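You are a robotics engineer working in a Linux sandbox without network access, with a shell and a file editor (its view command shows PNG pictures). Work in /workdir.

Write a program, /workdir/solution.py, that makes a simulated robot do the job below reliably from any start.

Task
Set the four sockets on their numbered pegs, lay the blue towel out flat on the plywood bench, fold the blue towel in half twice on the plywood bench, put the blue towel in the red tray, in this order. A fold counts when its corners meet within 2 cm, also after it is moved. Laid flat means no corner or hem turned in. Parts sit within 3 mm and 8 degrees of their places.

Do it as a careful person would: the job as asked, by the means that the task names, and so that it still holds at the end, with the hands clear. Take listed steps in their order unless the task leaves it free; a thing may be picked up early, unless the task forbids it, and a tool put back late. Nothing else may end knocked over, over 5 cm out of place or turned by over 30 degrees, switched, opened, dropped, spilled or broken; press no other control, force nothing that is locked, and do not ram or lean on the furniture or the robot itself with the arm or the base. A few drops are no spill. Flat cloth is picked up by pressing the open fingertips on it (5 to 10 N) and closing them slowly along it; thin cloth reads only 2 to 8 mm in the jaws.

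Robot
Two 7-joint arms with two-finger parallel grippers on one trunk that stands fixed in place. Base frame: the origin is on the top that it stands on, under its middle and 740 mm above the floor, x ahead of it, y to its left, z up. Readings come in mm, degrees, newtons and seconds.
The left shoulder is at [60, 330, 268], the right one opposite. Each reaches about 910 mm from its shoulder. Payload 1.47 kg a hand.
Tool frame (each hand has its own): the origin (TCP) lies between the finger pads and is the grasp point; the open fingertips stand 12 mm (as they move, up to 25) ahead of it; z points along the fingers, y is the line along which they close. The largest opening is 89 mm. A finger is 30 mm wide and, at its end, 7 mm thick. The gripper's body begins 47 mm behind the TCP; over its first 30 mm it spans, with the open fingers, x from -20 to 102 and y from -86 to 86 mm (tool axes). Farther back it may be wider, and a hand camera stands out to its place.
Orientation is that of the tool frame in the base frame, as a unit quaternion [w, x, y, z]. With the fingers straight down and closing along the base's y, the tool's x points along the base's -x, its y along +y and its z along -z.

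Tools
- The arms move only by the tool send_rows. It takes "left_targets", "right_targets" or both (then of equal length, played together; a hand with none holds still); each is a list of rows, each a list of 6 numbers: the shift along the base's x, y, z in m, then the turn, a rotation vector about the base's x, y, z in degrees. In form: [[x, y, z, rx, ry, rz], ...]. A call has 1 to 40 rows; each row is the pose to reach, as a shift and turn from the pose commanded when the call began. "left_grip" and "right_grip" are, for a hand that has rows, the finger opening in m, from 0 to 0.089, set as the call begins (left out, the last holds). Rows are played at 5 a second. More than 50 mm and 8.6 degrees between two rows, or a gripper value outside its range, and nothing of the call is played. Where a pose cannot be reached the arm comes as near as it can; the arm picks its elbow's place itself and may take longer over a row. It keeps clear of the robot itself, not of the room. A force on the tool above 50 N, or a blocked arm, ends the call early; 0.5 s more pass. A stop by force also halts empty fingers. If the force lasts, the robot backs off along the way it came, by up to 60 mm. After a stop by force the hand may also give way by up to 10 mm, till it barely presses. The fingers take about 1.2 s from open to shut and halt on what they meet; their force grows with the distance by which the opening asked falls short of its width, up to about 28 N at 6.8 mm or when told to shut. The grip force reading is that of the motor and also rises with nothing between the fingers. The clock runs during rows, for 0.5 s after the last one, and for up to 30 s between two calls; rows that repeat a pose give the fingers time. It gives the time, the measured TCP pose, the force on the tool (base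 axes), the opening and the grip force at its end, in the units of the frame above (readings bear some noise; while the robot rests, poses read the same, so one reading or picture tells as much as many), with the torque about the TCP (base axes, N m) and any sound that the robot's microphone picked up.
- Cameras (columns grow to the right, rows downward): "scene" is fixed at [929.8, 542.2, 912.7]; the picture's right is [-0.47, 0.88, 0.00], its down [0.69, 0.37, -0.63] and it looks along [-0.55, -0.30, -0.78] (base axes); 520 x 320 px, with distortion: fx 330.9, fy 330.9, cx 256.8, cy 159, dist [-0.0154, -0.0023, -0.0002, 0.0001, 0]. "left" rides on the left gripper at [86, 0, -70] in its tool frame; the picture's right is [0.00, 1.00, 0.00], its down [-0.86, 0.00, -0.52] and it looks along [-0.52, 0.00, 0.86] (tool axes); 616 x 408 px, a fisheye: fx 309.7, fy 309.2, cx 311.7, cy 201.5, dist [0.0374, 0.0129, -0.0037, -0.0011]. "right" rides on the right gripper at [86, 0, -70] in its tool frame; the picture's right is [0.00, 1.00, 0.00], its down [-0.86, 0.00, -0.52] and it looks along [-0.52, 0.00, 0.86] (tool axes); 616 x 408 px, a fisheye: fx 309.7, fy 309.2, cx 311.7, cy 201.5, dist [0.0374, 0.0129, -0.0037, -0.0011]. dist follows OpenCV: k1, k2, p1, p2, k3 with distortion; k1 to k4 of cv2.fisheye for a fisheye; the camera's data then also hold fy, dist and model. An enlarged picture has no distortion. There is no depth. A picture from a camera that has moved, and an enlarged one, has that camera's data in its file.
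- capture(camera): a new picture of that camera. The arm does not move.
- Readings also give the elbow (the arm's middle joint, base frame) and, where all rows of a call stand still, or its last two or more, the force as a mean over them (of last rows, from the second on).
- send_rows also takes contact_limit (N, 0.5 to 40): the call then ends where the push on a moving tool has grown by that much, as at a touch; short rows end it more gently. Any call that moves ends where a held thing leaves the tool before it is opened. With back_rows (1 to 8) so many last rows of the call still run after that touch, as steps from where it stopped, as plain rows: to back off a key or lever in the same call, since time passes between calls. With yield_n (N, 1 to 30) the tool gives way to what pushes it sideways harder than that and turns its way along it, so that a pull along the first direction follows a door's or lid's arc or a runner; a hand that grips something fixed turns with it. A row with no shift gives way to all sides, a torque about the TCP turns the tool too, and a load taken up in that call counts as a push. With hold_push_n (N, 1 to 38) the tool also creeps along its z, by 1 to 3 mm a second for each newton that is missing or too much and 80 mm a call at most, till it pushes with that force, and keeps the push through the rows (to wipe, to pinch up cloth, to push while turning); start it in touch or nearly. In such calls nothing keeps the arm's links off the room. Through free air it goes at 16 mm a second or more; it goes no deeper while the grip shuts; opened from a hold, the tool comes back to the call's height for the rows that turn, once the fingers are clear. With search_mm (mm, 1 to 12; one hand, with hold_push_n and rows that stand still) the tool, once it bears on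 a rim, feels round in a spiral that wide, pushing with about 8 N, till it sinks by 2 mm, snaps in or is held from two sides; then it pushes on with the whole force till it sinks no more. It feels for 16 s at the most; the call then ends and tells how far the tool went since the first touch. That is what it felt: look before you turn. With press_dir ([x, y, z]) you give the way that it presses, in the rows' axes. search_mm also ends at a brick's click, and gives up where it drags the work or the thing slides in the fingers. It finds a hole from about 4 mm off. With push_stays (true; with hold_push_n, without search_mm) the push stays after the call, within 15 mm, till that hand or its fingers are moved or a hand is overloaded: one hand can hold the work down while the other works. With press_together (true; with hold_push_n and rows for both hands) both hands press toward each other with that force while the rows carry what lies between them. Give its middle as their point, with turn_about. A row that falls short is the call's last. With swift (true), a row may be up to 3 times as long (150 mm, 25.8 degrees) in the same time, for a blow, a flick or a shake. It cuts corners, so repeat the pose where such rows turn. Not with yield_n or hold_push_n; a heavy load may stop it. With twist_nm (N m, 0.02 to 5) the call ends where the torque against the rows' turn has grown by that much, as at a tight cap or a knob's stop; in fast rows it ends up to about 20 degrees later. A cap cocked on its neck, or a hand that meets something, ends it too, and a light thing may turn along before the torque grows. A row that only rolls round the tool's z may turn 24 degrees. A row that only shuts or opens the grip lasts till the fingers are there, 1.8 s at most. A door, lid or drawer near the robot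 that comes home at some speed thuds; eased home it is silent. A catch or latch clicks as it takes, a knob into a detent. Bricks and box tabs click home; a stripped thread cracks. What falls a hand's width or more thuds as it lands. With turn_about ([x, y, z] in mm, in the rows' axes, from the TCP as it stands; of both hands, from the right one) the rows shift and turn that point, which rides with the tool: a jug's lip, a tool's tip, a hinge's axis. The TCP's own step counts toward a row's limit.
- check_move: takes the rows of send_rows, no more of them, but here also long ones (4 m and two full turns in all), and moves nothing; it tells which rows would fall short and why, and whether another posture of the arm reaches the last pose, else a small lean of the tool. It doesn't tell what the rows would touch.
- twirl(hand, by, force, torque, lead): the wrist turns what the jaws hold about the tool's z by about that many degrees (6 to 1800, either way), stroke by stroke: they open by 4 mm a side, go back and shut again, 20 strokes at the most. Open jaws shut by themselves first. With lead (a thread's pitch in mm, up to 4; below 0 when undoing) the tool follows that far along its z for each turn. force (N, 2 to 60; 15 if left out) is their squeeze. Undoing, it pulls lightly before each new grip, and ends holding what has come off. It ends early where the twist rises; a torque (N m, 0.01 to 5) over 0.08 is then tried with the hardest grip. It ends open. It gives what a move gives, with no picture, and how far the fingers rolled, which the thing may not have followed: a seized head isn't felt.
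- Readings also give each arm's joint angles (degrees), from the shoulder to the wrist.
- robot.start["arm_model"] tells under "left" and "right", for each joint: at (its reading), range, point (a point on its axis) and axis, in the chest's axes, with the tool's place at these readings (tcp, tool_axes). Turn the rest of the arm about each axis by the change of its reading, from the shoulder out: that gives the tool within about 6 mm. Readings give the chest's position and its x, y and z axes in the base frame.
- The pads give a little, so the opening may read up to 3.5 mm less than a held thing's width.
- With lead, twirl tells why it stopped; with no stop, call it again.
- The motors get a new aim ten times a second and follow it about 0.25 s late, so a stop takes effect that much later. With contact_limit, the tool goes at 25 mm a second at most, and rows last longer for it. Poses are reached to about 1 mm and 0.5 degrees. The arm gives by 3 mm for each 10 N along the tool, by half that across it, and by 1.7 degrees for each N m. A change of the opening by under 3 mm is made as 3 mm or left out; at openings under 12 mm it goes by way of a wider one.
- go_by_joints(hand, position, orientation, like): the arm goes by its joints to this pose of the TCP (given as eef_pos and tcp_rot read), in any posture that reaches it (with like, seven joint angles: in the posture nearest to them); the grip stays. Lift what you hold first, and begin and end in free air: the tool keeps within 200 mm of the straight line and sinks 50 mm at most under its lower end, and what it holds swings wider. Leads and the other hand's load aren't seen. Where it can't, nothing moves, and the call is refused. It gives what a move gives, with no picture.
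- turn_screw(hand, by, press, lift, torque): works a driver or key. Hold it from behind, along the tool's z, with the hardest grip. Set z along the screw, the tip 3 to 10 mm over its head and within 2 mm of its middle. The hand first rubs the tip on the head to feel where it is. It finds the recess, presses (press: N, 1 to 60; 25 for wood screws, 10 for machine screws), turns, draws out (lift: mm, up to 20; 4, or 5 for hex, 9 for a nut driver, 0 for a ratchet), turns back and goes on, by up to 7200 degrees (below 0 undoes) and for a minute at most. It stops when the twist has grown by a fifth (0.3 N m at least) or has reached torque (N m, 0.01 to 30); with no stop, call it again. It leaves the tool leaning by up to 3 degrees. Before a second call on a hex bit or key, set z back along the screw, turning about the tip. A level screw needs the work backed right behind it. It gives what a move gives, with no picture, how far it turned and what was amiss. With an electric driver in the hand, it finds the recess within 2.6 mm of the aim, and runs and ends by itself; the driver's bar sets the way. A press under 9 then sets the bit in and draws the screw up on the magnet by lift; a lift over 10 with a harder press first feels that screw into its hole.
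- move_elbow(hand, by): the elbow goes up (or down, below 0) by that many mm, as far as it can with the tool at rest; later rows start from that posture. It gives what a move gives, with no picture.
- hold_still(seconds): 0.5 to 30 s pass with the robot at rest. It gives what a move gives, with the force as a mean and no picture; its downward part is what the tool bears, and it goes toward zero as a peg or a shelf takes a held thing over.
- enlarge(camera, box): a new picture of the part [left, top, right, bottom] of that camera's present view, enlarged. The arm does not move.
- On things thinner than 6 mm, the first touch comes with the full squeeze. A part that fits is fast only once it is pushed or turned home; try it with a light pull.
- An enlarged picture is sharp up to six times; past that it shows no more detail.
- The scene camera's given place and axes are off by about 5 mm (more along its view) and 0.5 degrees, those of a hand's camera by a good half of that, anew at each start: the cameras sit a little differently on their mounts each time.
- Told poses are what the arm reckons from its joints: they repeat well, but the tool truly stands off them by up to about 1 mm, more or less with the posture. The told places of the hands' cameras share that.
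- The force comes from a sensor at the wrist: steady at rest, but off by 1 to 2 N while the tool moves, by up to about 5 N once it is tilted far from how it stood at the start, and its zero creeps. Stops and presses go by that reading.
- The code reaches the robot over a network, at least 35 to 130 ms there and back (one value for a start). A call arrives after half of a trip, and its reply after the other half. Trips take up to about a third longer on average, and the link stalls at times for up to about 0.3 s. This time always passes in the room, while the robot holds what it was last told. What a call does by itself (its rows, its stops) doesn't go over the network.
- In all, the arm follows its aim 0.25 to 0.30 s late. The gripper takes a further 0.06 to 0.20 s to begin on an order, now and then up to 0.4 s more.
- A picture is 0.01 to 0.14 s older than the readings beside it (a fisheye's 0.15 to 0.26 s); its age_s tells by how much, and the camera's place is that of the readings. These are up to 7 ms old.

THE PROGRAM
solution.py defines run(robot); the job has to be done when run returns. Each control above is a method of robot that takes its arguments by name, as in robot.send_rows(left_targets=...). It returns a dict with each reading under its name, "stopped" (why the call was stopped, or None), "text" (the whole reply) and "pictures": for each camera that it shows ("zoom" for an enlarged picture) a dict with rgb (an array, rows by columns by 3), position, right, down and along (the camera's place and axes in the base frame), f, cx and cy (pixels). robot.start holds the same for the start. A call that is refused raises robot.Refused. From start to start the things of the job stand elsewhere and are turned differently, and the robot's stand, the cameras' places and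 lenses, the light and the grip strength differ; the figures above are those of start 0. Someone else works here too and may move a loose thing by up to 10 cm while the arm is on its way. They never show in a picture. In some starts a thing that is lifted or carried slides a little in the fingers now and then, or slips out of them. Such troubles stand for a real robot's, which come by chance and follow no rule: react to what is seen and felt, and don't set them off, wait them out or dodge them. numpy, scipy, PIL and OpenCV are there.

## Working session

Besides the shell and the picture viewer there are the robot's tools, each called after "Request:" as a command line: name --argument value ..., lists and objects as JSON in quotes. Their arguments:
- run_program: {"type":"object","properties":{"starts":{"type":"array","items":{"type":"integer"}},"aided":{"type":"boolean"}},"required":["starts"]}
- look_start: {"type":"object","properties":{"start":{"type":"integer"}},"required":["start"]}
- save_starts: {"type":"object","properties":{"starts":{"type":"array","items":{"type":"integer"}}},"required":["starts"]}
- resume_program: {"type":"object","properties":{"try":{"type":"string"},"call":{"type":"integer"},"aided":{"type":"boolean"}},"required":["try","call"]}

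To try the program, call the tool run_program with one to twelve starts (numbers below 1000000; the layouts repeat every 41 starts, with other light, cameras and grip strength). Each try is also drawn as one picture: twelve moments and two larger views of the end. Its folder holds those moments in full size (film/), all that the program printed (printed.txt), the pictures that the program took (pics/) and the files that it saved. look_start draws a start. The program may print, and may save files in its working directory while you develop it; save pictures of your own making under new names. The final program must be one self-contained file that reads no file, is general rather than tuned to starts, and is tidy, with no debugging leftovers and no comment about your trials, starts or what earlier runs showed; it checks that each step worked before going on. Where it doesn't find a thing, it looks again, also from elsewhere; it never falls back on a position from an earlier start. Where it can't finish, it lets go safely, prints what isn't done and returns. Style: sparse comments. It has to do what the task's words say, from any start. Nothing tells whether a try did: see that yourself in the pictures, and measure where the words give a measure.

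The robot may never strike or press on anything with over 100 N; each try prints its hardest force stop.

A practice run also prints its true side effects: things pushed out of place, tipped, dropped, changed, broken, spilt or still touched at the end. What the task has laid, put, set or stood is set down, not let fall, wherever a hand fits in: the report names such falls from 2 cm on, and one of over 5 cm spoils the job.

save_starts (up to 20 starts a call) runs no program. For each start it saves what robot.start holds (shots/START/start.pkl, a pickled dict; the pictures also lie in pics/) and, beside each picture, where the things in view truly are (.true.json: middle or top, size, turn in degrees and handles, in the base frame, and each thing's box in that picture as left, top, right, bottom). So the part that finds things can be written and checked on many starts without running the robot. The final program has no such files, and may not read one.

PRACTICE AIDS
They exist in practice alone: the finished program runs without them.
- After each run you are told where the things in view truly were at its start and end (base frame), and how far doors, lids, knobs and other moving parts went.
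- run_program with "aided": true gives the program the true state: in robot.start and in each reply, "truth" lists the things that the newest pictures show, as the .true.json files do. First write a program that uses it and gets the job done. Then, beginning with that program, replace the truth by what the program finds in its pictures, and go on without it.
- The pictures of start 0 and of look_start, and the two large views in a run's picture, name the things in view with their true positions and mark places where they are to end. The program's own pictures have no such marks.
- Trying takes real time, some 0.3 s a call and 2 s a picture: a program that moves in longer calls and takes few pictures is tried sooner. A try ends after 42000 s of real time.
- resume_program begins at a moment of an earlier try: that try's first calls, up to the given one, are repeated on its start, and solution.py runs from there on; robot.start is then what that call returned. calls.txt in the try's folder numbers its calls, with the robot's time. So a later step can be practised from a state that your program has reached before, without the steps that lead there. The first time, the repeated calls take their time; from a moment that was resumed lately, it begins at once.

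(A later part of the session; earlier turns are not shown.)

View /workdir/tmp/m.png

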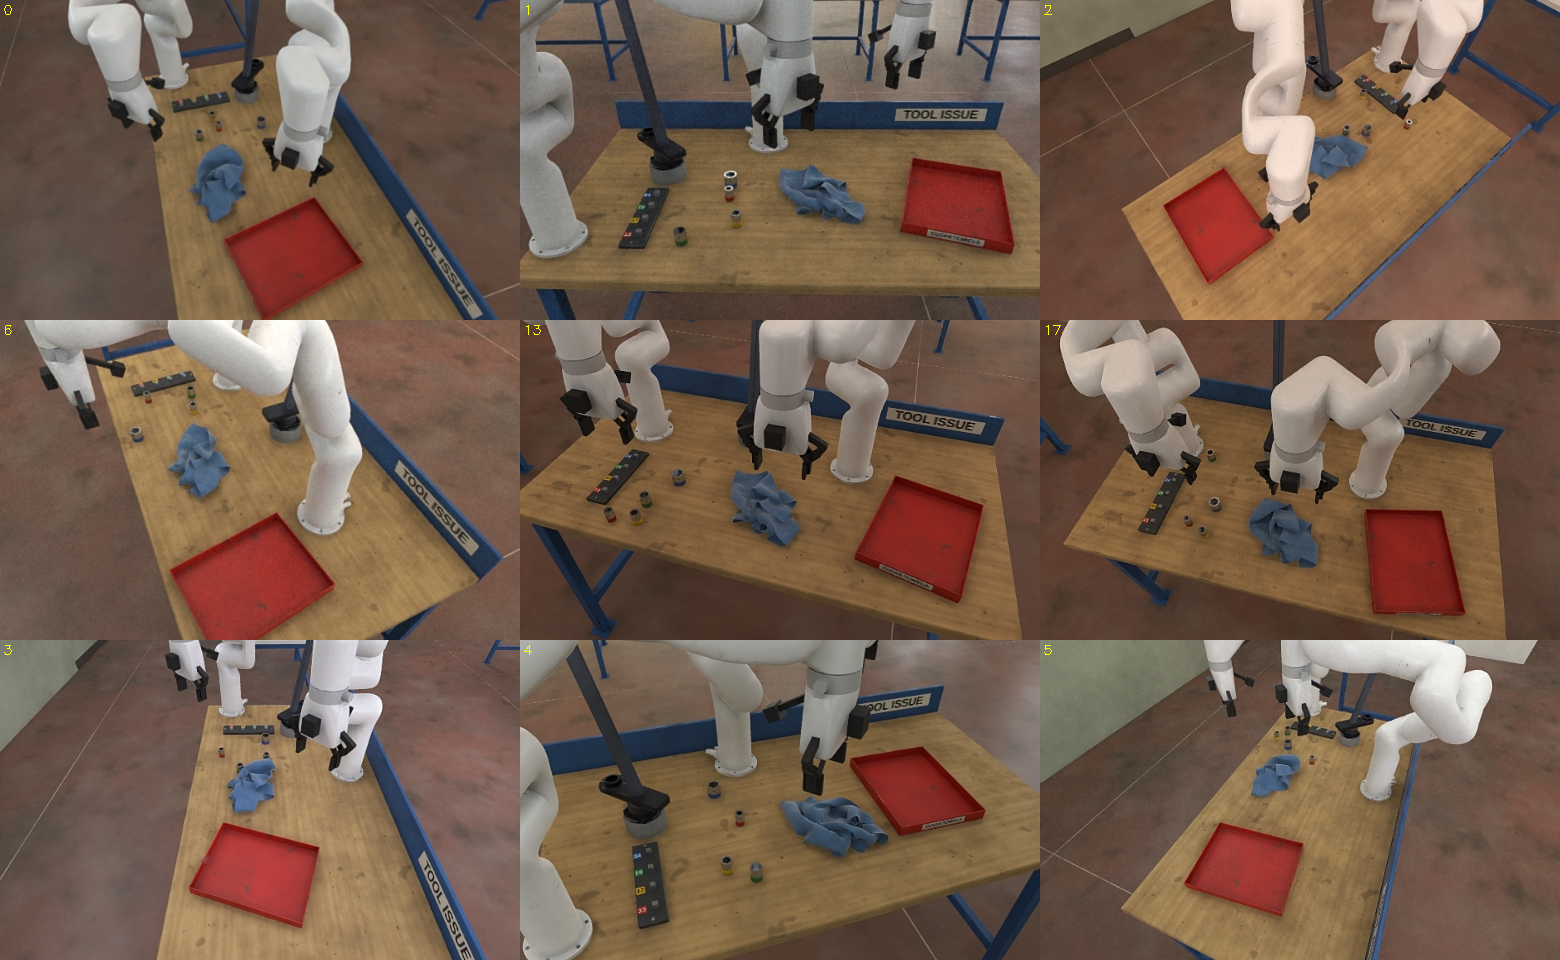

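Request:
run_program --starts '[2,7,21,13,6,38,0,3]' --aided true

```text
start 2: the program ran to its end; ended at 122 s after 107 calls; force stops 0; side effects: none; picture: runs/029_start2/film.png
truly, at the start (base frame, mm): thirteen millimetre socket middle [350.0, 121.0, 19.0], turned 144.0 degrees; seventeen millimetre socket middle [129.0, 98.0, 19.0], turned 173.0 degrees; nineteen millimetre socket middle [217.0, -82.0, 19.0], turned 142.0 degrees; twenty-four millimetre socket middle [267.0, -21.0, 19.0], turned 171.0 degrees; blue towel middle [246.0, -216.0, 15.0], its own corners [[253.0, -162.0, 1.0], [166.0, -295.0, 1.0], [230.0, -305.0, 19.0], [325.0, -88.0, 1.0]], 26% lying open; plywood bench top [300.0, -250.0, 0.0], turned -90.0 degrees; red tray top [208.0, -663.0, 4.0], turned -92.0 degrees; red tray middle [208.0, -663.0, 15.0], turned -92.0 degrees
truly, at the end (base frame, mm): thirteen millimetre socket middle [82.0, 152.0, 31.0], turned 90.0 degrees; seventeen millimetre socket middle [134.0, 152.0, 31.0], turned -180.0 degrees; nineteen millimetre socket middle [186.0, 152.0, 31.0], turned 179.0 degrees; twenty-four millimetre socket middle [238.0, 152.0, 31.0], turned -179.0 degrees; blue towel middle [246.0, -216.0, 15.0], its own corners [[253.0, -162.0, 1.0], [166.0, -295.0, 1.0], [230.0, -305.0, 19.0], [325.0, -88.0, 1.0]], 26% lying open; plywood bench top [300.0, -250.0, 0.0], turned -90.0 degrees; red tray top [208.0, -663.0, 4.0], turned -92.0 degrees; red tray middle [208.0, -663.0, 15.0], turned -92.0 degrees

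start 7: the program ran to its end; ended at 179 s after 142 calls; force stops 0; side effects: none; picture: runs/029_start7/film.png
truly, at the start (base frame, mm): thirteen millimetre socket middle [75.0, 16.0, 19.0], turned 43.0 degrees; seventeen millimetre socket middle [285.0, -185.0, 19.0], turned -86.0 degrees; nineteen millimetre socket middle [129.0, 147.0, 19.0], turned 145.0 degrees; twenty-four millimetre socket middle [236.0, -88.0, 19.0], turned -150.0 degrees; blue towel middle [381.0, 144.0, 16.0], its own corners [[342.0, 88.0, 1.0], [489.0, 168.0, 1.0], [450.0, 202.0, 24.0], [233.0, 94.0, 1.0]], 26% lying open; plywood bench top [318.0, 247.0, 0.0], turned 45.0 degrees; red tray top [602.0, 400.0, 4.0], turned 60.0 degrees; red tray middle [602.0, 400.0, 15.0], turned 60.0 degrees
truly, at the end (base frame, mm): thirteen millimetre socket middle [75.0, 16.0, 19.0], turned 43.0 degrees; seventeen millimetre socket middle [151.0, -154.0, 31.0], turned -45.0 degrees; nineteen millimetre socket middle [170.0, -19.0, 19.0], turned 168.0 degrees; twenty-four millimetre socket middle [78.0, -80.0, 31.0], turned -135.0 degrees; blue towel middle [381.0, 144.0, 16.0], its own corners [[342.0, 88.0, 1.0], [489.0, 168.0, 1.0], [450.0, 202.0, 24.0], [233.0, 94.0, 1.0]], 26% lying open; plywood bench top [318.0, 247.0, 0.0], turned 45.0 degrees; red tray top [602.0, 400.0, 4.0], turned 60.0 degrees
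TROUBLE not on its peg: socket 13, 19

start 21: the program ran to its end; ended at 299 s after 499 calls; force stops 1, the hardest at 142 N; side effects: none; picture: runs/029_start21/film.png
truly, at the start (base frame, mm): thirteen millimetre socket middle [201.0, -143.0, 19.0], turned -180.0 degrees; seventeen millimetre socket middle [111.0, -35.0, 19.0], turned -163.0 degrees; nineteen millimetre socket middle [179.0, -80.0, 19.0], turned 21.0 degrees; twenty-four millimetre socket middle [3.0, -168.0, 19.0], turned 146.0 degrees; blue towel middle [233.0, 107.0, 15.0], its own corners [[260.0, 45.0, 1.0], [274.0, 206.0, 1.0], [219.0, 193.0, 26.0], [201.0, -44.0, 1.0]], 26% lying open; plywood bench top [150.0, 100.0, 0.0], turned 90.0 degrees; red tray top [193.0, 534.0, 4.0], turned 83.0 degrees
truly, at the end (base frame, mm): thirteen millimetre socket middle [369.0, -302.0, 31.0], turned 179.0 degrees; seventeen millimetre socket middle [316.0, -302.0, 31.0], turned -91.0 degrees; nineteen millimetre socket middle [264.0, -302.0, 31.0], turned 1.0 degrees; twenty-four millimetre socket middle [212.0, -302.0, 31.0], turned 179.0 degrees; blue towel middle [233.0, 107.0, 15.0], its own corners [[260.0, 45.0, 1.0], [274.0, 206.0, 1.0], [219.0, 193.0, 26.0], [201.0, -44.0, 1.0]], 26% lying open; plywood bench top [150.0, 100.0, 0.0], turned 90.0 degrees; red tray top [193.0, 534.0, 4.0], turned 83.0 degrees; red tray middle [193.0, 534.0, 15.0], turned 83.0 degrees

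start 13: the program ran to its end; ended at 104 s after 89 calls; force stops 0; side effects: none; picture: runs/029_start13/film.png
truly, at the start (base frame, mm): thirteen millimetre socket middle [444.0, -233.0, 19.0], turned 101.0 degrees; seventeen millimetre socket middle [431.0, -165.0, 19.0], turned -53.0 degrees; nineteen millimetre socket middle [367.0, -175.0, 19.0], turned -102.0 degrees; twenty-four millimetre socket middle [262.0, -132.0, 19.0], turned -151.0 degrees; blue towel middle [294.0, 134.0, 15.0], its own corners [[261.0, 77.0, 2.0], [385.0, 172.0, 1.0], [333.0, 204.0, 15.0], [176.0, 36.0, 1.0]], 25% lying open; plywood bench top [150.0, 100.0, 0.0], turned 90.0 degrees; red tray top [254.0, 539.0, 4.0], turned 78.0 degrees; red tray middle [254.0, 539.0, 15.0], turned 78.0 degrees
truly, at the end (base frame, mm): thirteen millimetre socket middle [369.0, -302.0, 31.0], turned 90.0 degrees; seventeen millimetre socket middle [316.0, -302.0, 31.0], turned -91.0 degrees; nineteen millimetre socket middle [264.0, -302.0, 31.0], turned -89.0 degrees; twenty-four millimetre socket middle [212.0, -302.0, 31.0], turned -179.0 degrees; blue towel middle [294.0, 134.0, 15.0], its own corners [[261.0, 77.0, 2.0], [385.0, 172.0, 1.0], [333.0, 204.0, 15.0], [176.0, 36.0, 1.0]], 25% lying open; plywood bench top [150.0, 100.0, 0.0], turned 90.0 degrees; red tray top [254.0, 539.0, 4.0], turned 78.0 degrees; red tray middle [254.0, 539.0, 15.0], turned 78.0 degrees

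start 6: the program ran to its end; ended at 225 s after 175 calls; force stops 0; side effects: none; picture: runs/029_start6/film.png
truly, at the start (base frame, mm): thirteen millimetre socket middle [365.0, -336.0, 19.0], turned 96.0 degrees; seventeen millimetre socket middle [238.0, -214.0, 19.0], turned -151.0 degrees; nineteen millimetre socket middle [218.0, -300.0, 19.0], turned 18.0 degrees; twenty-four millimetre socket middle [442.0, -166.0, 19.0], turned -63.0 degrees; blue towel middle [300.0, 21.0, 16.0], its own corners [[304.0, -41.0, 1.0], [362.0, 112.0, 1.0], [295.0, 125.0, 24.0], [248.0, -133.0, 1.0]], 25% lying open; plywood bench top [150.0, 0.0, 0.0], turned 90.0 degrees; red tray top [308.0, 428.0, 4.0], turned 98.0 degrees
truly, at the end (base frame, mm): thirteen millimetre socket middle [369.0, -401.0, 31.0], turned 90.0 degrees; seventeen millimetre socket middle [317.0, -402.0, 31.0], turned -90.0 degrees; nineteen millimetre socket middle [264.0, -402.0, 31.0], turned -3.0 degrees; twenty-four millimetre socket middle [213.0, -402.0, 31.0], turned -90.0 degrees; blue towel middle [300.0, 21.0, 16.0], its own corners [[304.0, -41.0, 1.0], [362.0, 112.0, 1.0], [295.0, 125.0, 24.0], [248.0, -133.0, 1.0]], 25% lying open; plywood bench top [150.0, 0.0, 0.0], turned 90.0 degrees; red tray top [308.0, 428.0, 4.0], turned 98.0 degrees; red tray middle [308.0, 428.0, 15.0], turned 98.0 degrees

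start 38: the program ran to its end; ended at 112 s after 91 calls; force stops 0; side effects: none; picture: runs/029_start38/film.png
truly, at the start (base frame, mm): thirteen millimetre socket middle [116.0, -76.0, 19.0], turned -174.0 degrees; seventeen millimetre socket middle [322.0, -5.0, 19.0], turned 149.0 degrees; nineteen millimetre socket middle [364.0, 129.0, 19.0], turned 113.0 degrees; twenty-four millimetre socket middle [214.0, -84.0, 19.0], turned -21.0 degrees; blue towel middle [248.0, -260.0, 16.0], its own corners [[258.0, -214.0, 1.0], [170.0, -339.0, 1.0], [242.0, -360.0, 14.0], [343.0, -119.0, 1.0]], 27% lying open; plywood bench top [300.0, -250.0, 0.0], turned -90.0 degrees; red tray top [216.0, -684.0, 4.0], turned -114.0 degrees
truly, at the end (base frame, mm): thirteen millimetre socket middle [82.0, 152.0, 31.0], turned 90.0 degrees; seventeen millimetre socket middle [134.0, 152.0, 31.0], turned 91.0 degrees; nineteen millimetre socket middle [186.0, 152.0, 31.0], turned 91.0 degrees; twenty-four millimetre socket middle [238.0, 152.0, 31.0], turned 0.0 degrees; blue towel middle [248.0, -260.0, 16.0], its own corners [[258.0, -214.0, 1.0], [170.0, -339.0, 1.0], [242.0, -360.0, 14.0], [343.0, -119.0, 1.0]], 27% lying open; plywood bench top [300.0, -250.0, 0.0], turned -90.0 degrees; red tray top [216.0, -684.0, 4.0], turned -114.0 degrees; red tray middle [216.0, -684.0, 15.0], turned -114.0 degrees

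start 0: the program ran to its end; ended at 146 s after 113 calls; force stops 0; side effects: none; picture: runs/029_start0/film.png
truly, at the start (base frame, mm): thirteen millimetre socket middle [221.0, 5.0, 19.0], turned 171.0 degrees; seventeen millimetre socket middle [188.0, -43.0, 19.0], turned -121.0 degrees; nineteen millimetre socket middle [294.0, -32.0, 19.0], turned 137.0 degrees; twenty-four millimetre socket middle [128.0, 136.0, 19.0], turned -59.0 degrees; blue towel middle [443.0, 139.0, 16.0], its own corners [[408.0, 83.0, 1.0], [549.0, 162.0, 1.0], [514.0, 208.0, 23.0], [303.0, 75.0, 1.0]], 28% lying open; plywood bench top [318.0, 247.0, 0.0], turned 45.0 degrees; red tray top [542.0, 450.0, 4.0], turned 56.0 degrees; red tray middle [542.0, 450.0, 15.0], turned 56.0 degrees
truly, at the end (base frame, mm): thirteen millimetre socket middle [189.0, -191.0, 31.0], turned 135.0 degrees; seventeen millimetre socket middle [151.0, -154.0, 31.0], turned -135.0 degrees; nineteen millimetre socket middle [115.0, -117.0, 31.0], turned 136.0 degrees; twenty-four millimetre socket middle [78.0, -81.0, 31.0], turned -46.0 degrees; blue towel middle [443.0, 139.0, 16.0], its own corners [[408.0, 83.0, 1.0], [549.0, 162.0, 1.0], [514.0, 208.0, 23.0], [303.0, 75.0, 1.0]], 28% lying open; plywood bench top [318.0, 247.0, 0.0], turned 45.0 degrees; red tray top [542.0, 450.0, 4.0], turned 56.0 degrees

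start 3: the program ran to its end; ended at 292 s after 227 calls; force stops 0; side effects: none; picture: runs/029_start3/film.png
truly, at the start (base frame, mm): thirteen millimetre socket middle [334.0, -87.0, 19.0], turned -30.0 degrees; seventeen millimetre socket middle [231.0, 64.0, 19.0], turned 93.0 degrees; nineteen millimetre socket middle [351.0, 40.0, 19.0], turned 35.0 degrees; twenty-four millimetre socket middle [140.0, -26.0, 19.0], turned 165.0 degrees; blue towel middle [390.0, 137.0, 18.0], its own corners [[348.0, 77.0, 3.0], [497.0, 156.0, 1.0], [451.0, 201.0, 21.0], [238.0, 85.0, 1.0]], 24% lying open; plywood bench top [318.0, 247.0, 0.0], turned 45.0 degrees; red tray top [616.0, 393.0, 4.0], turned 26.0 degrees; red tray middle [616.0, 393.0, 15.0], turned 26.0 degrees
truly, at the end (base frame, mm): thirteen millimetre socket middle [188.0, -190.0, 31.0], turned -45.0 degrees; seventeen millimetre socket middle [231.0, 64.0, 19.0], turned 93.0 degrees; nineteen millimetre socket middle [351.0, 40.0, 19.0], turned 35.0 degrees; blue towel middle [390.0, 137.0, 18.0], its own corners [[348.0, 77.0, 3.0], [497.0, 156.0, 1.0], [451.0, 201.0, 21.0], [238.0, 85.0, 1.0]], 24% lying open; plywood bench top [318.0, 247.0, 0.0], turned 45.0 degrees; red tray top [616.0, 393.0, 4.0], turned 26.0 degrees
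TROUBLE not on its peg: socket 17, 19
```

```bash
cd /workdir && grep -n "HALT" runs/029_start21/log.txt | grep -v "push on\|contact" | cut -c1-330 | head -20; echo; grep -n "14[0-9] N\|N," runs/029_start21/calls.txt | head; sed -n 1,5p runs/029_start21/calls.txt | cut -c1-200
```

```text
18:   HALT stopped in row 6 (right hand): the held thing left the tool; the commanded pose is now the measured one   r t 35.6 [189.  -77.4  83.8] [43. -0. -0.] F [0.  0.1 0.2] w 0.0 19.6 q [ 18 -30  50 163  35  43  -5] ez 538.0
30:   HALT stopped in row 5 (right hand): the held thing left the tool; the commanded pose is now the measured one   r t 50.3 [  23.9 -152.   125.8] [107.   9. -19.] F [-1.   0.3  0.9] w 0.0 19.5 q [ 55 -49  51 161  27  79 -31] ez 486.0
96:   HALT right hand out of reach, approached as far as the arm can   r t 162.0 [-101.6 -123.6   83.8] [90.  0. 60.] F [ 0.4 -0.5 -0.8] w 42.9 0.0 q [175 -22  -8 181 -90  61 155] ez 559.0
104:   HALT right hand out of reach, approached as far as the arm can   r t 165.0 [-119.  -145.2  171.1] [89.  0. 59.] F [ 0.5 -0.5 -0.6] w 42.9 0.1 q [175 -52   8 181 -60  68 124] ez 491.1
105:   HALT right hand out of reach, approached as far as the arm can   r t 165.9 [-118.  -143.5  171.1] [89.  1. 60.] F [ 0.5 -0.8 -0.9] w 42.9 0.0 q [175 -51   8 181 -60  68 125] ez 491.0
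142:   HALT right hand out of reach, approached as far as the arm can   r t 179.3 [-44.2 -83.9 179.2] [114.  -0.  -0.] F [-0.3 -0.4  0.3] w 48.8 0.0 q [144 -44 -29 158 -22  64  18] ez 510.0
143:   HALT right hand out of reach, approached as far as the arm can   r t 180.2 [-44.3 -83.9 179.2] [114.  -0.  -0.] F [-0.2 -0.2  0.3] w 48.8 0.0 q [144 -44 -29 158 -22  64  18] ez 509.9
150:   HALT right hand out of reach, approached as far as the arm can   r t 181.8 [-44.3 -83.9 179.2] [114.  -0.  -0.] F [-0.2 -0.2  0.3] w 48.8 0.0 q [144 -44 -29 158 -22  64  18] ez 509.9
151:   HALT right hand out of reach, approached as far as the arm can   r t 182.6 [-44.3 -83.9 179.2] [114.  -0.  -0.] F [-0.2 -0.2  0.4] w 48.8 0.1 q [144 -44 -29 158 -22  64  18] ez 509.9
188:   HALT right hand out of reach, approached as far as the arm can   r t 194.4 [-45.5 -83.7 179.3] [113.  -0.  -0.] F [-0.1 -0.5  0.1] w 48.8 0.0 q [145 -44 -30 158 -22  64  19] ez 508.9
189:   HALT right hand out of reach, approached as far as the arm can   r t 195.2 [-45.4 -83.6 179.2] [114.   0.  -0.] F [-0.1 -0.4  0.2] w 48.8 0.2 q [145 -44 -29 158 -22  64  19] ez 510.1
196:   HALT right hand out of reach, approached as far as the arm can   r t 196.8 [-45.4 -83.7 179.2] [114.   0.  -0.] F [-0.2 -0.5  0.2] w 48.8 0.0 q [145 -44 -29 158 -22  64  19] ez 510.1
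197:   HALT right hand out of reach, approached as far as the arm can   r t 197.7 [-45.4 -83.7 179.2] [114.   0.  -0.] F [-0.2 -0.3  0.1] w 48.8 0.0 q [145 -44 -29 158 -22  64  19] ez 510.1
234:   HALT right hand out of reach, approached as far as the arm can   r t 209.3 [-44.  -83.9 178.6] [114.   0.  -0.] F [ 0.  -0.1  0.2] w 48.8 0.0 q [145 -44 -30 158 -23  65  19] ez 508.9
235:   HALT right hand out of reach, approached as far as the arm can   r t 210.1 [-44.2 -83.8 178.5] [114.   0.  -0.] F [-0.2 -0.2  0.1] w 48.8 0.0 q [145 -44 -30 158 -23  65  19] ez 508.9
242:   HALT right hand out of reach, approached as far as the arm can   r t 211.7 [-44.2 -83.8 178.5] [114.   0.  -0.] F [-0.2 -0.2  0.2] w 48.8 0.0 q [145 -44 -30 158 -23  65  19] ez 508.9
243:   HALT right hand out of reach, approached as far as the arm can   r t 212.6 [-44.2 -83.8 178.5] [114.   0.  -0.] F [-0.2 -0.2  0.2] w 48.8 0.2 q [145 -44 -30 158 -23  65  19] ez 508.9
260:   HALT stopped in row 12 (right hand): the force on the tool passed its limit at 142 N (the readings are from after the stop); the commanded pose is now the  {'right': 48.79}  r t 221.3 [-100.9 -109.7   79.5] [191.  24.   4.] F [1.3 0.2 3.4] w 48.8 0.0 q [152 -11 -14 155 -26  54 -33] ez 565.1
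267:   HALT right hand out of reach, approached as far as the arm can   r t 224.5 [-43.7 -83.1 179.3] [174.  22.   4.] F [-0.2 -0.2  0.8] w 48.8 0.1 q [144 -30 -14 152 -27  72 -29] ez 547.0
268:   HALT right hand out of reach, approached as far as the arm can   r t 225.4 [-44.2 -83.1 179.3] [174.  22.   4.] F [-0.2 -0.5  0.8] w 48.8 0.1 q [144 -30 -14 152 -27  72 -29] ez 547.0

1 3.4 s send_rows
2 4.5 s hold_still
3 4.6 s capture
4 4.7 s capture
5 7.8 s send_rows
```

```bash
cd /workdir && grep -vE "^    ?\{|^     \{" runs/029_start7/log.txt | cut -c1-210 | head -120
```

```text
[28.7 #6 cpu0.0] look_from ([ 133.8 -136.7], 190) -> right
[29.8 #7 cpu0.0] refined  -> (Rail([ 133.1 -136.5] 134.9 0.5), 8)
[40.7 #7 cpu0.0] look_from ([133.6 152.6], 115, [ 114.8 -118.1], 42.00) -> left
[41.8 #8 cpu0.1] find (2, [133.6 152.6]) -> S2([129.  147.2  -1.3] tilt 0.4 yaw -35.0)
[41.8 #8 cpu0.2] locate (2) -> S2([129.  147.2  -1.3] tilt 0.4 yaw -35.0)
[41.8 #8 cpu0.1] choose (S2([129.  147.2  -1.3] tilt 0.4 yaw -35.0), generator) -> (left, [129.  147.2  36.7 -50.  -15.4  18.4], 27.83, 14, [ 114.8 -118.1   50.    29.9  -20.8  -11.9])
   HALT stopped in row 9 (left hand): the held thing left the tool; the commanded pose is now the measured one   l t 49.2 [122.3  13.7  67.4] [-10. -18.   3.] F [ 0.5  0.  -0.6] w 0.0 18.2 q [ 49  -4  21 150  2
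[63.1 #8 cpu0.1] look_from ([78.6 17.5], 115, [ 188.2 -191.8], 37.00) -> right
[64.2 #9 cpu0.1] find (0, [78.6 17.5]) -> S0([74.9 15.3  0. ] tilt 0.2 yaw 43.3)
[64.2 #9 cpu0.2] locate (0) -> S0([74.9 15.3  0. ] tilt 0.2 yaw 43.3)
[64.2 #9 cpu0.1] choose (S0([74.9 15.3  0. ] tilt 0.2 yaw 43.3), generator) -> (right, [ 74.9  15.3  38.   13.3 -23.4  -5.5], 22.86, 14, [ 188.2 -191.8   50.    14.9  -23.2   -6.2])
   HALT right hand out of reach, approached as far as the arm can   r t 71.6 [74.8 15.4 40.8] [ 13. -23.  -6.] F [ 0.3 -0.1 -0.4] w 22.8 25.1 q [ 22  11  54 146  20  41  47] ez 550.2
   HALT stopped in row 1 (right hand): the force on the tool changed by as much as was asked; the commanded pose now lies on the row's line, as far along as t  {'contact_limit': 3} r t 72.8 [74.8 16.  38.1] [ 1
   HALT right hand out of reach, approached as far as the arm can   r t 75.2 [74.8 15.5 42.9] [ 13. -23.  -5.] F [ 0.3 -0.5  0. ] w 30.8 0.0 q [ 22  10  54 146  20  41  47] ez 551.0
[79.8 #9 cpu0.1] look_from ([ 286.6 -180.6], 115, [ 151.5 -155. ], 39.00) -> right
[80.8 #10 cpu0.1] find (1, [ 286.6 -180.6]) -> S1([ 285.3 -185.5    0.4] tilt 0.3 yaw 3.7)
[80.8 #10 cpu0.2] locate (1) -> S1([ 285.3 -185.5    0.4] tilt 0.3 yaw 3.7)
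[80.8 #10 cpu0.1] choose (S1([ 285.3 -185.5    0.4] tilt 0.3 yaw 3.7), generator) -> (right, [ 285.3 -185.5   37.4   33.7  -10.    -6.7], 24.85, 14, [ 151.5 -155.    49.    74.9   -3.1  -11.6])
[88.9 #11 cpu0.1] held (S1([ 151.5 -155.    52. ] tilt 0.3 yaw 44.9), right, P) -> S1([ 151.3 -154.5   50.9] tilt 0.8 yaw 44.8)
[88.9 #11 cpu0.0] refined  -> (Rail([ 133.4 -136.1] 134.8 0.6), 6)
   HALT stopped in row 1 (right hand): the force on the tool changed by as much as was asked; the commanded pose now lies on the row's line, as far along as t  {'contact_limit': 12} r t 92.1 [ 151.1 -154.8   49
[97.8 #12 cpu0.1] look_from ([239.4 -85.3], 115, [ 78.5 -80.7], 49.00) -> right
[98.9 #13 cpu0.1] find (3, [239.4 -85.3]) -> S3([236.  -88.9  -1. ] tilt 0.1 yaw 29.2)
[98.9 #13 cpu0.2] locate (3) -> S3([236.  -88.9  -1. ] tilt 0.1 yaw 29.2)
[98.9 #13 cpu0.1] choose (S3([236.  -88.9  -1. ] tilt 0.1 yaw 29.2), generator) -> (right, [236.  -88.9  35.   74.2   0.    0. ], 34.79, 14, [ 78.5 -80.7  48.   89.8   0.    0. ])
[107.7 #14 cpu0.1] held (S3([ 78.5 -80.7  52. ] tilt 0.1 yaw 44.8), right, P) -> S3([ 79.  -80.5  52.2] tilt 0.2 yaw 44.8)
[107.7 #14 cpu0.0] refined  -> (Rail([ 133.2 -136. ] 134.9 0.5), 1)
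   HALT stopped in row 1 (right hand): the force on the tool changed by as much as was asked; the commanded pose now lies on the row's line, as far along as t  {'contact_limit': 12} r t 110.9 [ 78.1 -81.6  46.6
[116.7 #15 cpu0.0] look_from ([124.2  13.4], 115, [ 114.9 -117.6], 42.00) -> right
[117.8 #16 cpu0.2] find (2, [124.2  13.4]) -> S2([126.7  48.   14.1] tilt 91.5 yaw -12.5)
[117.8 #16 cpu0.2] locate (2) -> S2([126.7  48.   14.1] tilt 91.5 yaw -12.5)
[124.0 #16 cpu0.1] choose (S2([126.7  48.   14.1] tilt 91.5 yaw -12.5), generator) -> (left, [124.2  15.1  31.3 -94.4   2.3  29.9], 27.83, 14, [170.   -2.3  33.  -90.    0.  -60. ])
LOW ELBOW left [242.1, 564.9, 245.9] [ -60.2   87.8   50.7  160.6 -164.8   20.8   43.2]
   HALT stopped in row 1 (left hand): the force on the tool changed by as much as was asked; the commanded pose now lies on the row's line, as far along as th  {'contact_limit': 3} l t 140.6 [168.9  -2.1  33.5]
LOW ELBOW left [237.2, 567.0, 235.0] [ -60.8   89.7   48.5  159.8 -165.3   20.7   40.6]
LOW ELBOW left [237.2, 567.0, 235.0] [ -60.8   89.7   48.5  159.8 -165.3   20.7   40.6]
LOW ELBOW left [227.0, 575.1, 290.9] [ -65.1   81.5   66.3  168.4 -146.6   21.4   40.1]
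   HALT left hand out of reach, approached as far as the arm can   l t 143.6 [169.   -2.4 111.9] [-90.  -0. -60.] F [ 0.2  0.  -0.6] w 35.9 0.0 q [ -65   82   66  168 -147   21   40] ez 289.0
LOW ELBOW left [227.0, 575.9, 289.0] [ -65.1   81.7   66.   168.3 -147.    21.4   40.1]
   HALT left hand out of reach, approached as far as the arm can   l t 144.4 [168.9  -2.4 111.9] [-90.  -0. -60.] F [ 0.2 -0.1 -0.8] w 35.9 0.0 q [ -65   82   66  168 -147   21   40] ez 289.0
LOW ELBOW left [227.0, 575.9, 289.0] [ -65.1   81.7   66.   168.3 -147.    21.4   40.1]
   HALT left hand out of reach, approached as far as the arm can   l t 145.3 [168.9  -2.4 111.9] [-90.  -0. -60.] F [ 0.2  0.2 -0.9] w 35.9 0.0 q [ -65   82   66  168 -147   21   40] ez 289.0
LOW ELBOW left [227.0, 575.9, 289.0] [ -65.1   81.7   66.   168.3 -147.    21.4   40.1]
   HALT left hand out of reach, approached as far as the arm can   l t 146.1 [168.9  -2.4 111.9] [-90.  -0. -60.] F [ 0.2  0.2 -0.9] w 35.9 0.0 q [ -65   82   66  168 -147   21   40] ez 289.0
LOW ELBOW left [227.0, 575.9, 289.0] [ -65.1   81.7   66.   168.3 -147.    21.4   40.1]
   HALT left hand out of reach, approached as far as the arm can   l t 147.0 [168.9  -2.4 111.9] [-90.  -0. -60.] F [ 0.2  0.  -0.8] w 35.9 0.1 q [ -65   82   66  168 -147   21   40] ez 289.0
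LOW ELBOW left [227.0, 575.9, 289.0] [ -65.1   81.7   66.   168.3 -147.    21.4   40.1]
   HALT left hand out of reach, approached as far as the arm can   l t 147.9 [168.9  -2.4 111.9] [-90.  -0. -60.] F [ 0.2 -0.1 -0.7] w 35.9 0.0 q [ -65   82   66  168 -147   21   40] ez 289.0
LOW ELBOW left [227.0, 575.9, 289.0] [ -65.1   81.7   66.   168.3 -147.    21.4   40.1]
   HALT left hand out of reach, approached as far as the arm can   l t 148.8 [168.9  -2.4 111.9] [-90.  -0. -60.] F [ 0.1  0.  -0.9] w 35.9 0.0 q [ -65   82   66  168 -147   21   40] ez 289.0
LOW ELBOW left [227.0, 575.9, 289.0] [ -65.1   81.7   66.   168.3 -147.    21.4   40.1]
   HALT left hand out of reach, approached as far as the arm can   l t 149.6 [168.9  -2.4 111.9] [-90.  -0. -60.] F [ 0.3  0.  -0.8] w 35.9 0.0 q [ -65   82   66  168 -147   21   40] ez 289.0
LOW ELBOW left [227.0, 575.9, 289.0] [ -65.1   81.7   66.   168.3 -147.    21.4   40.1]
   HALT left hand out of reach, approached as far as the arm can   l t 150.5 [168.9  -2.4 111.9] [-90.  -0. -60.] F [ 0.2  0.  -1.1] w 35.9 0.1 q [ -65   82   66  168 -147   21   40] ez 289.0
LOW ELBOW left [227.0, 575.9, 289.0] [ -65.1   81.7   66.   168.3 -147.    21.4   40.1]
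   HALT left hand out of reach, approached as far as the arm can   l t 151.3 [168.9  -2.4 111.9] [-90.  -0. -60.] F [ 0.2  0.  -1. ] w 35.9 0.0 q [ -65   82   66  168 -147   21   40] ez 289.0
LOW ELBOW left [227.0, 575.9, 289.0] [ -65.1   81.7   66.   168.3 -147.    21.4   40.1]
   HALT left hand out of reach, approached as far as the arm can   l t 152.2 [168.9  -2.4 111.9] [-90.  -0. -60.] F [ 0.4  0.1 -0.8] w 35.9 0.0 q [ -65   82   66  168 -147   21   40] ez 289.0
LOW ELBOW left [227.0, 575.9, 289.0] [ -65.1   81.7   66.   168.3 -147.    21.4   40.1]
   HALT left hand out of reach, approached as far as the arm can   l t 153.1 [168.9  -2.4 111.9] [-90.  -0. -60.] F [ 0.2 -0.1 -0.9] w 35.9 0.1 q [ -65   82   66  168 -147   21   40] ez 289.0
LOW ELBOW left [227.0, 575.9, 289.0] [ -65.1   81.7   66.   168.3 -147.    21.4   40.1]
   HALT left hand out of reach, approached as far as the arm can   l t 153.9 [168.9  -2.4 111.9] [-90.  -0. -60.] F [ 0.4  0.  -0.8] w 35.9 0.0 q [ -65   82   66  168 -147   21   40] ez 289.0
LOW ELBOW left [227.0, 575.9, 289.0] [ -65.1   81.7   66.   168.3 -147.    21.4   40.1]
   HALT left hand out of reach, approached as far as the arm can   l t 154.8 [168.9  -2.4 111.9] [-90.  -0. -60.] F [ 0.3 -0.1 -0.8] w 35.9 0.0 q [ -65   82   66  168 -147   21   40] ez 289.0
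LOW ELBOW left [227.0, 575.9, 289.0] [ -65.1   81.7   66.   168.3 -147.    21.4   40.1]
   HALT left hand out of reach, approached as far as the arm can   l t 155.7 [168.9  -2.4 111.9] [-90.  -0. -60.] F [ 0.2  0.3 -0.8] w 35.9 0.0 q [ -65   82   66  168 -147   21   40] ez 289.0
LOW ELBOW left [227.0, 575.9, 289.0] [ -65.1   81.7   66.   168.3 -147.    21.4   40.1]
   HALT left hand out of reach, approached as far as the arm can   l t 156.5 [168.9  -2.4 111.9] [-90.  -0. -60.] F [ 0.3  0.1 -0.8] w 35.9 0.0 q [ -65   82   66  168 -147   21   40] ez 289.0
LOW ELBOW left [227.0, 575.9, 289.0] [ -65.1   81.7   66.   168.3 -147.    21.4   40.1]
   HALT left hand out of reach, approached as far as the arm can   l t 157.4 [168.9  -2.4 111.9] [-90.  -0. -60.] F [ 0.3  0.  -1. ] w 35.9 0.0 q [ -65   82   66  168 -147   21   40] ez 289.0
LOW ELBOW left [227.0, 575.9, 289.0] [ -65.1   81.7   66.   168.3 -147.    21.4   40.1]
   HALT left hand out of reach, approached as far as the arm can   l t 158.3 [168.9  -2.4 111.9] [-90.  -0. -60.] F [ 0.1  0.1 -0.9] w 35.9 0.1 q [ -65   82   66  168 -147   21   40] ez 289.0
LOW ELBOW left [227.0, 575.9, 289.0] [ -65.1   81.7   66.   168.3 -147.    21.4   40.1]
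   HALT left hand out of reach, approached as far as the arm can   l t 159.2 [168.9  -2.4 111.9] [-90.  -0. -60.] F [ 0.2  0.  -0.8] w 35.9 0.0 q [ -65   82   66  168 -147   21   40] ez 289.0
LOW ELBOW left [227.0, 575.9, 289.0] [ -65.1   81.7   66.   168.3 -147.    21.4   40.1]
   HALT left hand out of reach, approached as far as the arm can   l t 160.0 [168.9  -2.4 111.9] [-90.  -0. -60.] F [ 0.1  0.  -0.7] w 35.9 0.0 q [ -65   82   66  168 -147   21   40] ez 289.0
LOW ELBOW left [227.0, 575.9, 289.0] [ -65.1   81.7   66.   168.3 -147.    21.4   40.1]
   HALT left hand out of reach, approached as far as the arm can   l t 160.9 [168.9  -2.4 111.9] [-90.  -0. -60.] F [-0.1  0.1 -0.8] w 35.9 0.0 q [ -65   82   66  168 -147   21   40] ez 289.0
LOW ELBOW left [227.0, 575.9, 289.0] [ -65.1   81.7   66.   168.3 -147.    21.4   40.1]
   HALT left hand out of reach, approached as far as the arm can   l t 161.7 [168.9  -2.4 111.9] [-90.  -0. -60.] F [-0.2 -0.1 -0.8] w 35.9 0.1 q [ -65   82   66  168 -147   21   40] ez 289.0
LOW ELBOW left [227.0, 575.9, 289.0] [ -65.1   81.7   66.   168.3 -147.    21.4   40.1]
   HALT left hand out of reach, approached as far as the arm can   l t 162.6 [168.9  -2.4 111.9] [-90.  -0. -60.] F [ 0.4  0.  -1. ] w 35.9 0.2 q [ -65   82   66  168 -147   21   40] ez 289.0
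LOW ELBOW left [227.0, 575.9, 289.0] [ -65.1   81.7   66.   168.3 -147.    21.4   40.1]
   HALT left hand out of reach, approached as far as the arm can   l t 163.4 [168.9  -2.4 111.9] [-90.  -0. -60.] F [ 0.2  0.  -0.7] w 35.9 0.1 q [ -65   82   66  168 -147   21   40] ez 289.0
LOW ELBOW left [227.0, 575.9, 289.0] [ -65.1   81.7   66.   168.3 -147.    21.4   40.1]
   HALT left hand out of reach, approached as far as the arm can   l t 164.3 [168.9  -2.4 111.9] [-90.  -0. -60.] F [ 0.   0.1 -0.8] w 35.9 0.0 q [ -65   82   66  168 -147   21   40] ez 289.0
LOW ELBOW left [227.0, 575.9, 289.0] [ -65.1   81.7   66.   168.3 -147.    21.4   40.1]
   HALT left hand out of reach, approached as far as the arm can   l t 165.2 [168.9  -2.4 111.9] [-90.  -0. -60.] F [ 0.3  0.  -0.8] w 35.9 0.1 q [ -65   82   66  168 -147   21   40] ez 289.0
LOW ELBOW left [227.0, 575.9, 289.0] [ -65.1   81.7   66.   168.3 -147.    21.4   40.1]
   HALT left hand out of reach, approached as far as the arm can   l t 166.1 [168.9  -2.4 111.9] [-90.  -0. -60.] F [ 0.3  0.2 -0.8] w 35.9 0.0 q [ -65   82   66  168 -147   21   40] ez 289.0
LOW ELBOW left [227.0, 575.9, 289.0] [ -65.1   81.7   66.   168.3 -147.    21.4   40.1]
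   HALT left hand out of reach, approached as far as the arm can   l t 166.9 [168.9  -2.4 111.9] [-90.  -0. -60.] F [ 0.1  0.1 -0.8] w 35.9 0.0 q [ -65   82   66  168 -147   21   40] ez 289.0
LOW ELBOW left [227.0, 575.9, 289.0] [ -65.1   81.7   66.   168.3 -147.    21.4   40.1]
   HALT left hand out of reach, approached as far as the arm can   l t 167.8 [168.9  -2.4 111.9] [-90.  -0. -60.] F [ 0.4  0.2 -0.7] w 35.9 0.1 q [ -65   82   66  168 -147   21   40] ez 289.0
LOW ELBOW left [227.0, 575.9, 289.0] [ -65.1   81.7   66.   168.3 -147.    21.4   40.1]
   HALT left hand out of reach, approached as far as the arm can   l t 168.6 [168.9  -2.4 111.9] [-90.  -0. -60.] F [ 0.3  0.2 -0.7] w 35.9 0.1 q [ -65   82   66  168 -147   21   40] ez 289.0
LOW ELBOW left [227.0, 575.9, 289.0] [ -65.1   81.7   66.   168.3 -147.    21.4   40.1]
   HALT left hand out of reach, approached as far as the arm can   l t 169.5 [168.9  -2.4 111.9] [-90.  -0. -60.] F [ 0.4  0.  -0.8] w 35.9 0.0 q [ -65   82   66  168 -147   21   40] ez 289.0
LOW ELBOW left [227.0, 575.9, 289.0] [ -65.1   81.7   66.   168.3 -147.    21.4   40.1]
   HALT left hand out of reach, approached as far as the arm can   l t 170.4 [168.9  -2.4 111.9] [-90.  -0. -60.] F [ 0.3  0.1 -0.9] w 35.9 0.0 q [ -65   82   66  168 -147   21   40] ez 289.0
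LOW ELBOW left [227.0, 575.9, 289.0] [ -65.1   81.7   66.   168.3 -147.    21.4   40.1]
   HALT left hand out of reach, approached as far as the arm can   l t 171.3 [168.9  -2.4 111.9] [-90.  -0. -60.] F [ 0.4  0.2 -0.9] w 35.9 0.0 q [ -65   82   66  168 -147   21   40] ez 289.0
LOW ELBOW left [227.0, 575.9, 289.0] [ -65.1   81.7   66.   168.3 -147.    21.4   40.1]
   HALT left hand out of reach, approached as far as the arm can   l t 172.1 [168.9  -2.4 111.9] [-90.  -0. -60.] F [ 0.2  0.3 -0.8] w 35.9 0.0 q [ -65   82   66  168 -147   21   40] ez 289.0
LOW ELBOW left [227.0, 575.9, 289.0] [ -65.1   81.7   66.   168.3 -147.    21.4   40.1]
   HALT left hand out of reach, approached as far as the arm can   l t 173.0 [168.9  -2.4 111.9] [-90.  -0. -60.] F [ 0.2  0.2 -0.8] w 35.9 0.0 q [ -65   82   66  168 -147   21   40] ez 289.0
LOW ELBOW left [227.0, 575.9, 289.0] [ -65.1   81.7   66.   168.3 -147.    21.4   40.1]
   HALT left hand out of reach, approached as far as the arm can   l t 173.8 [168.9  -2.4 111.9] [-90.  -0. -60.] F [ 0.2  0.1 -0.8] w 35.9 0.1 q [ -65   82   66  168 -147   21   40] ez 289.0
LOW ELBOW left [227.0, 575.9, 289.0] [ -65.1   81.7   66.   168.3 -147.    21.4   40.1]
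   HALT left hand out of reach, approached as far as the arm can   l t 174.7 [168.9  -2.4 111.9] [-90.  -0. -60.] F [ 0.1  0.1 -1.1] w 35.9 0.1 q [ -65   82   66  168 -147   21   40] ez 289.0
LOW ELBOW left [227.0, 575.9, 289.0] [ -65.1   81.7   66.   168.3 -147.    21.4   40.1]
   HALT left hand out of reach, approached as far as the arm can   l t 175.6 [168.9  -2.4 111.9] [-90.  -0. -60.] F [ 0.2  0.1 -0.8] w 35.9 0.0 q [ -65   82   66  168 -147   21   40] ez 289.0
LOW ELBOW left [227.0, 575.9, 289.0] [ -65.1   81.7   66.   168.3 -147.    21.4   40.1]
   HALT left hand out of reach, approached as far as the arm can   l t 176.5 [168.9  -2.4 111.9] [-90.  -0. -60.] F [ 0.1  0.2 -1.1] w 35.9 0.2 q [ -65   82   66  168 -147   21   40] ez 289.0
LOW ELBOW left [227.0, 575.9, 289.0] [ -65.1   81.7   66.   168.3 -147.    21.4   40.1]
   HALT left hand out of reach, approached as far as the arm can   l t 177.3 [168.9  -2.4 111.9] [-90.  -0. -60.] F [ 0.4  0.  -1. ] w 35.9 0.1 q [ -65   82   66  168 -147   21   40] ez 289.0
LOW ELBOW left [227.0, 575.9, 289.0] [ -65.1   81.7   66.   168.3 -147.    21.4   40.1]
   HALT left hand out of reach, approached as far as the arm can   l t 178.2 [168.9  -2.4 111.9] [-90.  -0. -60.] F [ 0.2  0.  -0.9] w 35.9 0.0 q [ -65   82   66  168 -147   21   40] ez 289.0
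LOW ELBOW left [227.0, 575.9, 289.0] [ -65.1   81.7   66.   168.3 -147.    21.4   40.1]
   HALT left hand out of reach, approached as far as the arm can   l t 179.0 [168.9  -2.4 111.9] [-90.  -0. -60.] F [ 0.2  0.  -0.9] w 35.9 0.0 q [ -65   82   66  168 -147   21   40] ez 289.0
```

```bash
cd /workdir; grep -E "choose|locate|TROUBLE|passed its|left the tool" runs/029_start21/log.txt | cut -c1-200 | head -50; echo ------; grep -E "choose|locate|TROUBLE|passed its|left the tool|look_from" runs/029_start3/log.txt | cut -c1-190 | head -60
```

```text
[28.3 #8 cpu0.2] locate (1) -> S1([111.6 -35.1   0.3] tilt 0.2 yaw 107.1)
[28.3 #8 cpu0.1] choose (S1([111.6 -35.1   0.3] tilt 0.2 yaw 107.1), generator) -> (right, [111.6 -35.1  36.3  47.1   0.    0. ], 24.85, 14, [ 315.9 -302.4   48.    30.2    0.     0. ])
   HALT stopped in row 6 (right hand): the held thing left the tool; the commanded pose is now the measured one   r t 35.6 [189.  -77.4  83.8] [43. -0. -0.] F [0.  0.1 0.2] w 0.0 19.6 q [ 18 -30  50 1
[43.0 #9 cpu0.2] locate (3) -> S3([   4.1 -168.8   -1.3] tilt 0.1 yaw 146.4)
[43.0 #9 cpu0.1] choose (S3([   4.1 -168.8   -1.3] tilt 0.1 yaw 146.4), generator) -> (right, [   4.1 -168.8   36.7  116.4   10.7  -21.5], 34.79, 14, [ 211.9 -302.7   50.   -29.8  -20.8   11.9])
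   HALT stopped in row 5 (right hand): the held thing left the tool; the commanded pose is now the measured one   r t 50.3 [  23.9 -152.   125.8] [107.   9. -19.] F [-1.   0.3  0.9] w 0.0 19.5 q [ 55 
[56.1 #10 cpu0.2] locate (2) -> S2([179.4 -80.8  -0.6] tilt 0.1 yaw 20.4)
[56.1 #10 cpu0.1] choose (S2([179.4 -80.8  -0.6] tilt 0.1 yaw 20.4), generator) -> (right, [179.4 -80.8  36.4  35.4  -9.8  -7. ], 27.83, 14, [ 263.9 -302.5   49.    15.2  -11.6   -3.1])
[77.0 #13 cpu0.2] locate (0) -> S0([ 201.3 -143.9   -0.3] tilt 0.2 yaw 91.0)
[77.0 #13 cpu0.1] choose (S0([ 201.3 -143.9   -0.3] tilt 0.2 yaw 91.0), generator) -> (right, [ 201.3 -143.9   36.7   31.   -10.3   -6.2], 22.86, 14, [ 368.  -302.1   49.    30.2  -10.4   -6. ])
[112.5 #20 cpu0.6] locate (1) -> S1([137.6 -41.1   0.3] tilt 0.1 yaw 112.2)
[112.5 #20 cpu0.1] choose (S1([137.6 -41.1   0.3] tilt 0.1 yaw 112.2), generator) -> (right, [137.6 -41.1  36.3  52.2   0.    0. ], 24.85, 14, [ 316.  -302.3   48.    30.2    0.     0. ])
[141.1 #25 cpu0.6] locate (3) -> S3([ -27.4 -171.6   17.6] tilt 91.8 yaw 100.9)
[141.1 #25 cpu0.2] choose (S3([ -27.4 -171.6   17.6] tilt 91.8 yaw 100.9), generator) -> (right, [ -59.9 -177.3   31.3  189.9   29.6    5.1], 34.79, 14, [-100.  -124.3   33.    90.     0.    60. ])
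[170.2 #26 cpu0.2] locate (3) -> S3([-100.  -109.9   -1.3] tilt 0.1 yaw 145.9)
[170.2 #26 cpu0.4] choose (S3([-100.  -109.9   -1.3] tilt 0.1 yaw 145.9), generator) -> None
[185.4 #27 cpu0.2] locate (3) -> S3([ -99.8 -110.2   -1.3] tilt 0.1 yaw 146.4)
[185.4 #27 cpu0.5] choose (S3([ -99.8 -110.2   -1.3] tilt 0.1 yaw 146.4), generator) -> None
[200.4 #28 cpu0.2] locate (3) -> S3([-100.1 -109.8   -1.1] tilt 0.1 yaw 146.2)
[200.4 #28 cpu0.4] choose (S3([-100.1 -109.8   -1.1] tilt 0.1 yaw 146.2), generator) -> None
[215.3 #29 cpu0.2] locate (3) -> S3([-100.  -109.9   -1.3] tilt 0.1 yaw 146.1)
[215.3 #29 cpu0.2] choose (S3([-100.  -109.9   -1.3] tilt 0.1 yaw 146.1), generator) -> (right, [-100.  -109.9   36.7  191.1   23.5    4.6], 34.79, 14, [ 212.  -302.7   50.    45.2  -16.9  -17. ])
   HALT stopped in row 12 (right hand): the force on the tool passed its limit at 142 N (the readings are from after the stop); the commanded pose is now the  {'right': 48.79}  r t 221.3 [-100.9 -109.
[229.5 #30 cpu0.3] locate (3) -> S3([-100. -110.   -1.] tilt 0.1 yaw 146.5)
[229.5 #30 cpu0.4] choose (S3([-100. -110.   -1.] tilt 0.1 yaw 146.5), generator) -> (right, [-100.  -110.    36.2   41.5   10.5    9.3], 34.79, 14, [ 212.  -302.7   49.2  165.2  -13.5    3.6])
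[282.7 #39 cpu0.6] locate (0) -> S0([ 278.4 -120.8   -0.2] tilt 0.2 yaw 9.4)
[282.7 #39 cpu0.1] choose (S0([ 278.4 -120.8   -0.2] tilt 0.2 yaw 9.4), generator) -> (right, [ 278.4 -120.8   35.8   39.4    0.     0. ], 22.86, 14, [ 368.  -302.2   48.    30.2    0.     0. ])
------
[28.5 #6 cpu0.0] look_from ([ 133.3 -136.4], 190) -> right
[32.4 #7 cpu0.1] look_from ([351.7  34.9], 115, [ 114.6 -119.4], 42.00) -> right
[35.4 #8 cpu0.1] look_from ([351.7  34.9], 280) -> right
[54.4 #13 cpu0.1] look_from ([351.5  34.8], 115, [ 114.6 -119.4], 42.00) -> right
[82.2 #22 cpu0.1] look_from ([351.3  35.1], 115, [ 114.6 -119.4], 42.00) -> right
[83.4 #23 cpu1.1] locate (2) -> None
[86.0 #23 cpu0.1] look_from ([232.5  59.8], 115, [ 151.3 -156.3], 39.00) -> right
[89.1 #24 cpu0.1] look_from ([232.5  59.8], 280) -> right
[110.2 #29 cpu0.1] look_from ([232.5  59.9], 115, [ 151.3 -156.3], 39.00) -> right
[139.8 #38 cpu0.1] look_from ([234.3  59.6], 115, [ 151.3 -156.3], 39.00) -> right
[140.9 #39 cpu0.9] locate (1) -> None
[144.3 #39 cpu0.1] look_from ([335.2 -85.8], 115, [ 188.  -193.2], 37.00) -> right
[145.4 #40 cpu0.1] locate (0) -> S0([333.9 -88.2  -0.1] tilt 0.5 yaw 60.4)
[145.4 #40 cpu0.1] choose (S0([333.9 -88.2  -0.1] tilt 0.5 yaw 60.4), generator) -> (right, [333.9 -88.2  36.9  60.4  -5.9 -10.4], 22.86, 14, [ 188.  -193.2   49.    44.9   -8.5   -8.5])
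[165.2 #42 cpu0.0] look_from ([142.1 -26.6], 115, [ 77.6 -81.7], 49.00) -> right
[166.4 #43 cpu0.2] locate (3) -> S3([140.1 -27.4  -1.1] tilt 0.2 yaw 75.1)
[166.4 #43 cpu0.1] choose (S3([140.1 -27.4  -1.1] tilt 0.2 yaw 75.1), generator) -> (right, [140.1 -27.4  34.9 105.1  -0.    0. ], 34.79, 14, [ 77.6 -81.7  48.   75.    0.    0. ])
[185.4 #45 cpu0.1] look_from ([351.7  34.9], 115, [ 114.8 -118.3], 42.00) -> right
[188.4 #46 cpu0.1] look_from ([351.7  34.9], 280) -> right
[207.4 #51 cpu0.1] look_from ([351.8  34.9], 115, [ 114.8 -118.3], 42.00) -> right
[235.4 #60 cpu0.1] look_from ([352.3  35.8], 115, [ 114.8 -118.3], 42.00) -> right
[236.5 #61 cpu1.1] locate (2) -> None
[239.0 #61 cpu0.1] look_from ([232.5  59.8], 115, [ 151.4 -155.2], 39.00) -> right
[242.7 #62 cpu0.1] look_from ([232.5  59.8], 280) -> right
[262.9 #67 cpu0.1] look_from ([232.7  59.9], 115, [ 151.4 -155.2], 39.00) -> right
[290.7 #76 cpu0.1] look_from ([234.7  60.1], 115, [ 151.4 -155.2], 39.00) -> right
[291.8 #77 cpu1.0] locate (1) -> None
TROUBLE not on its peg: socket 17, 19
```

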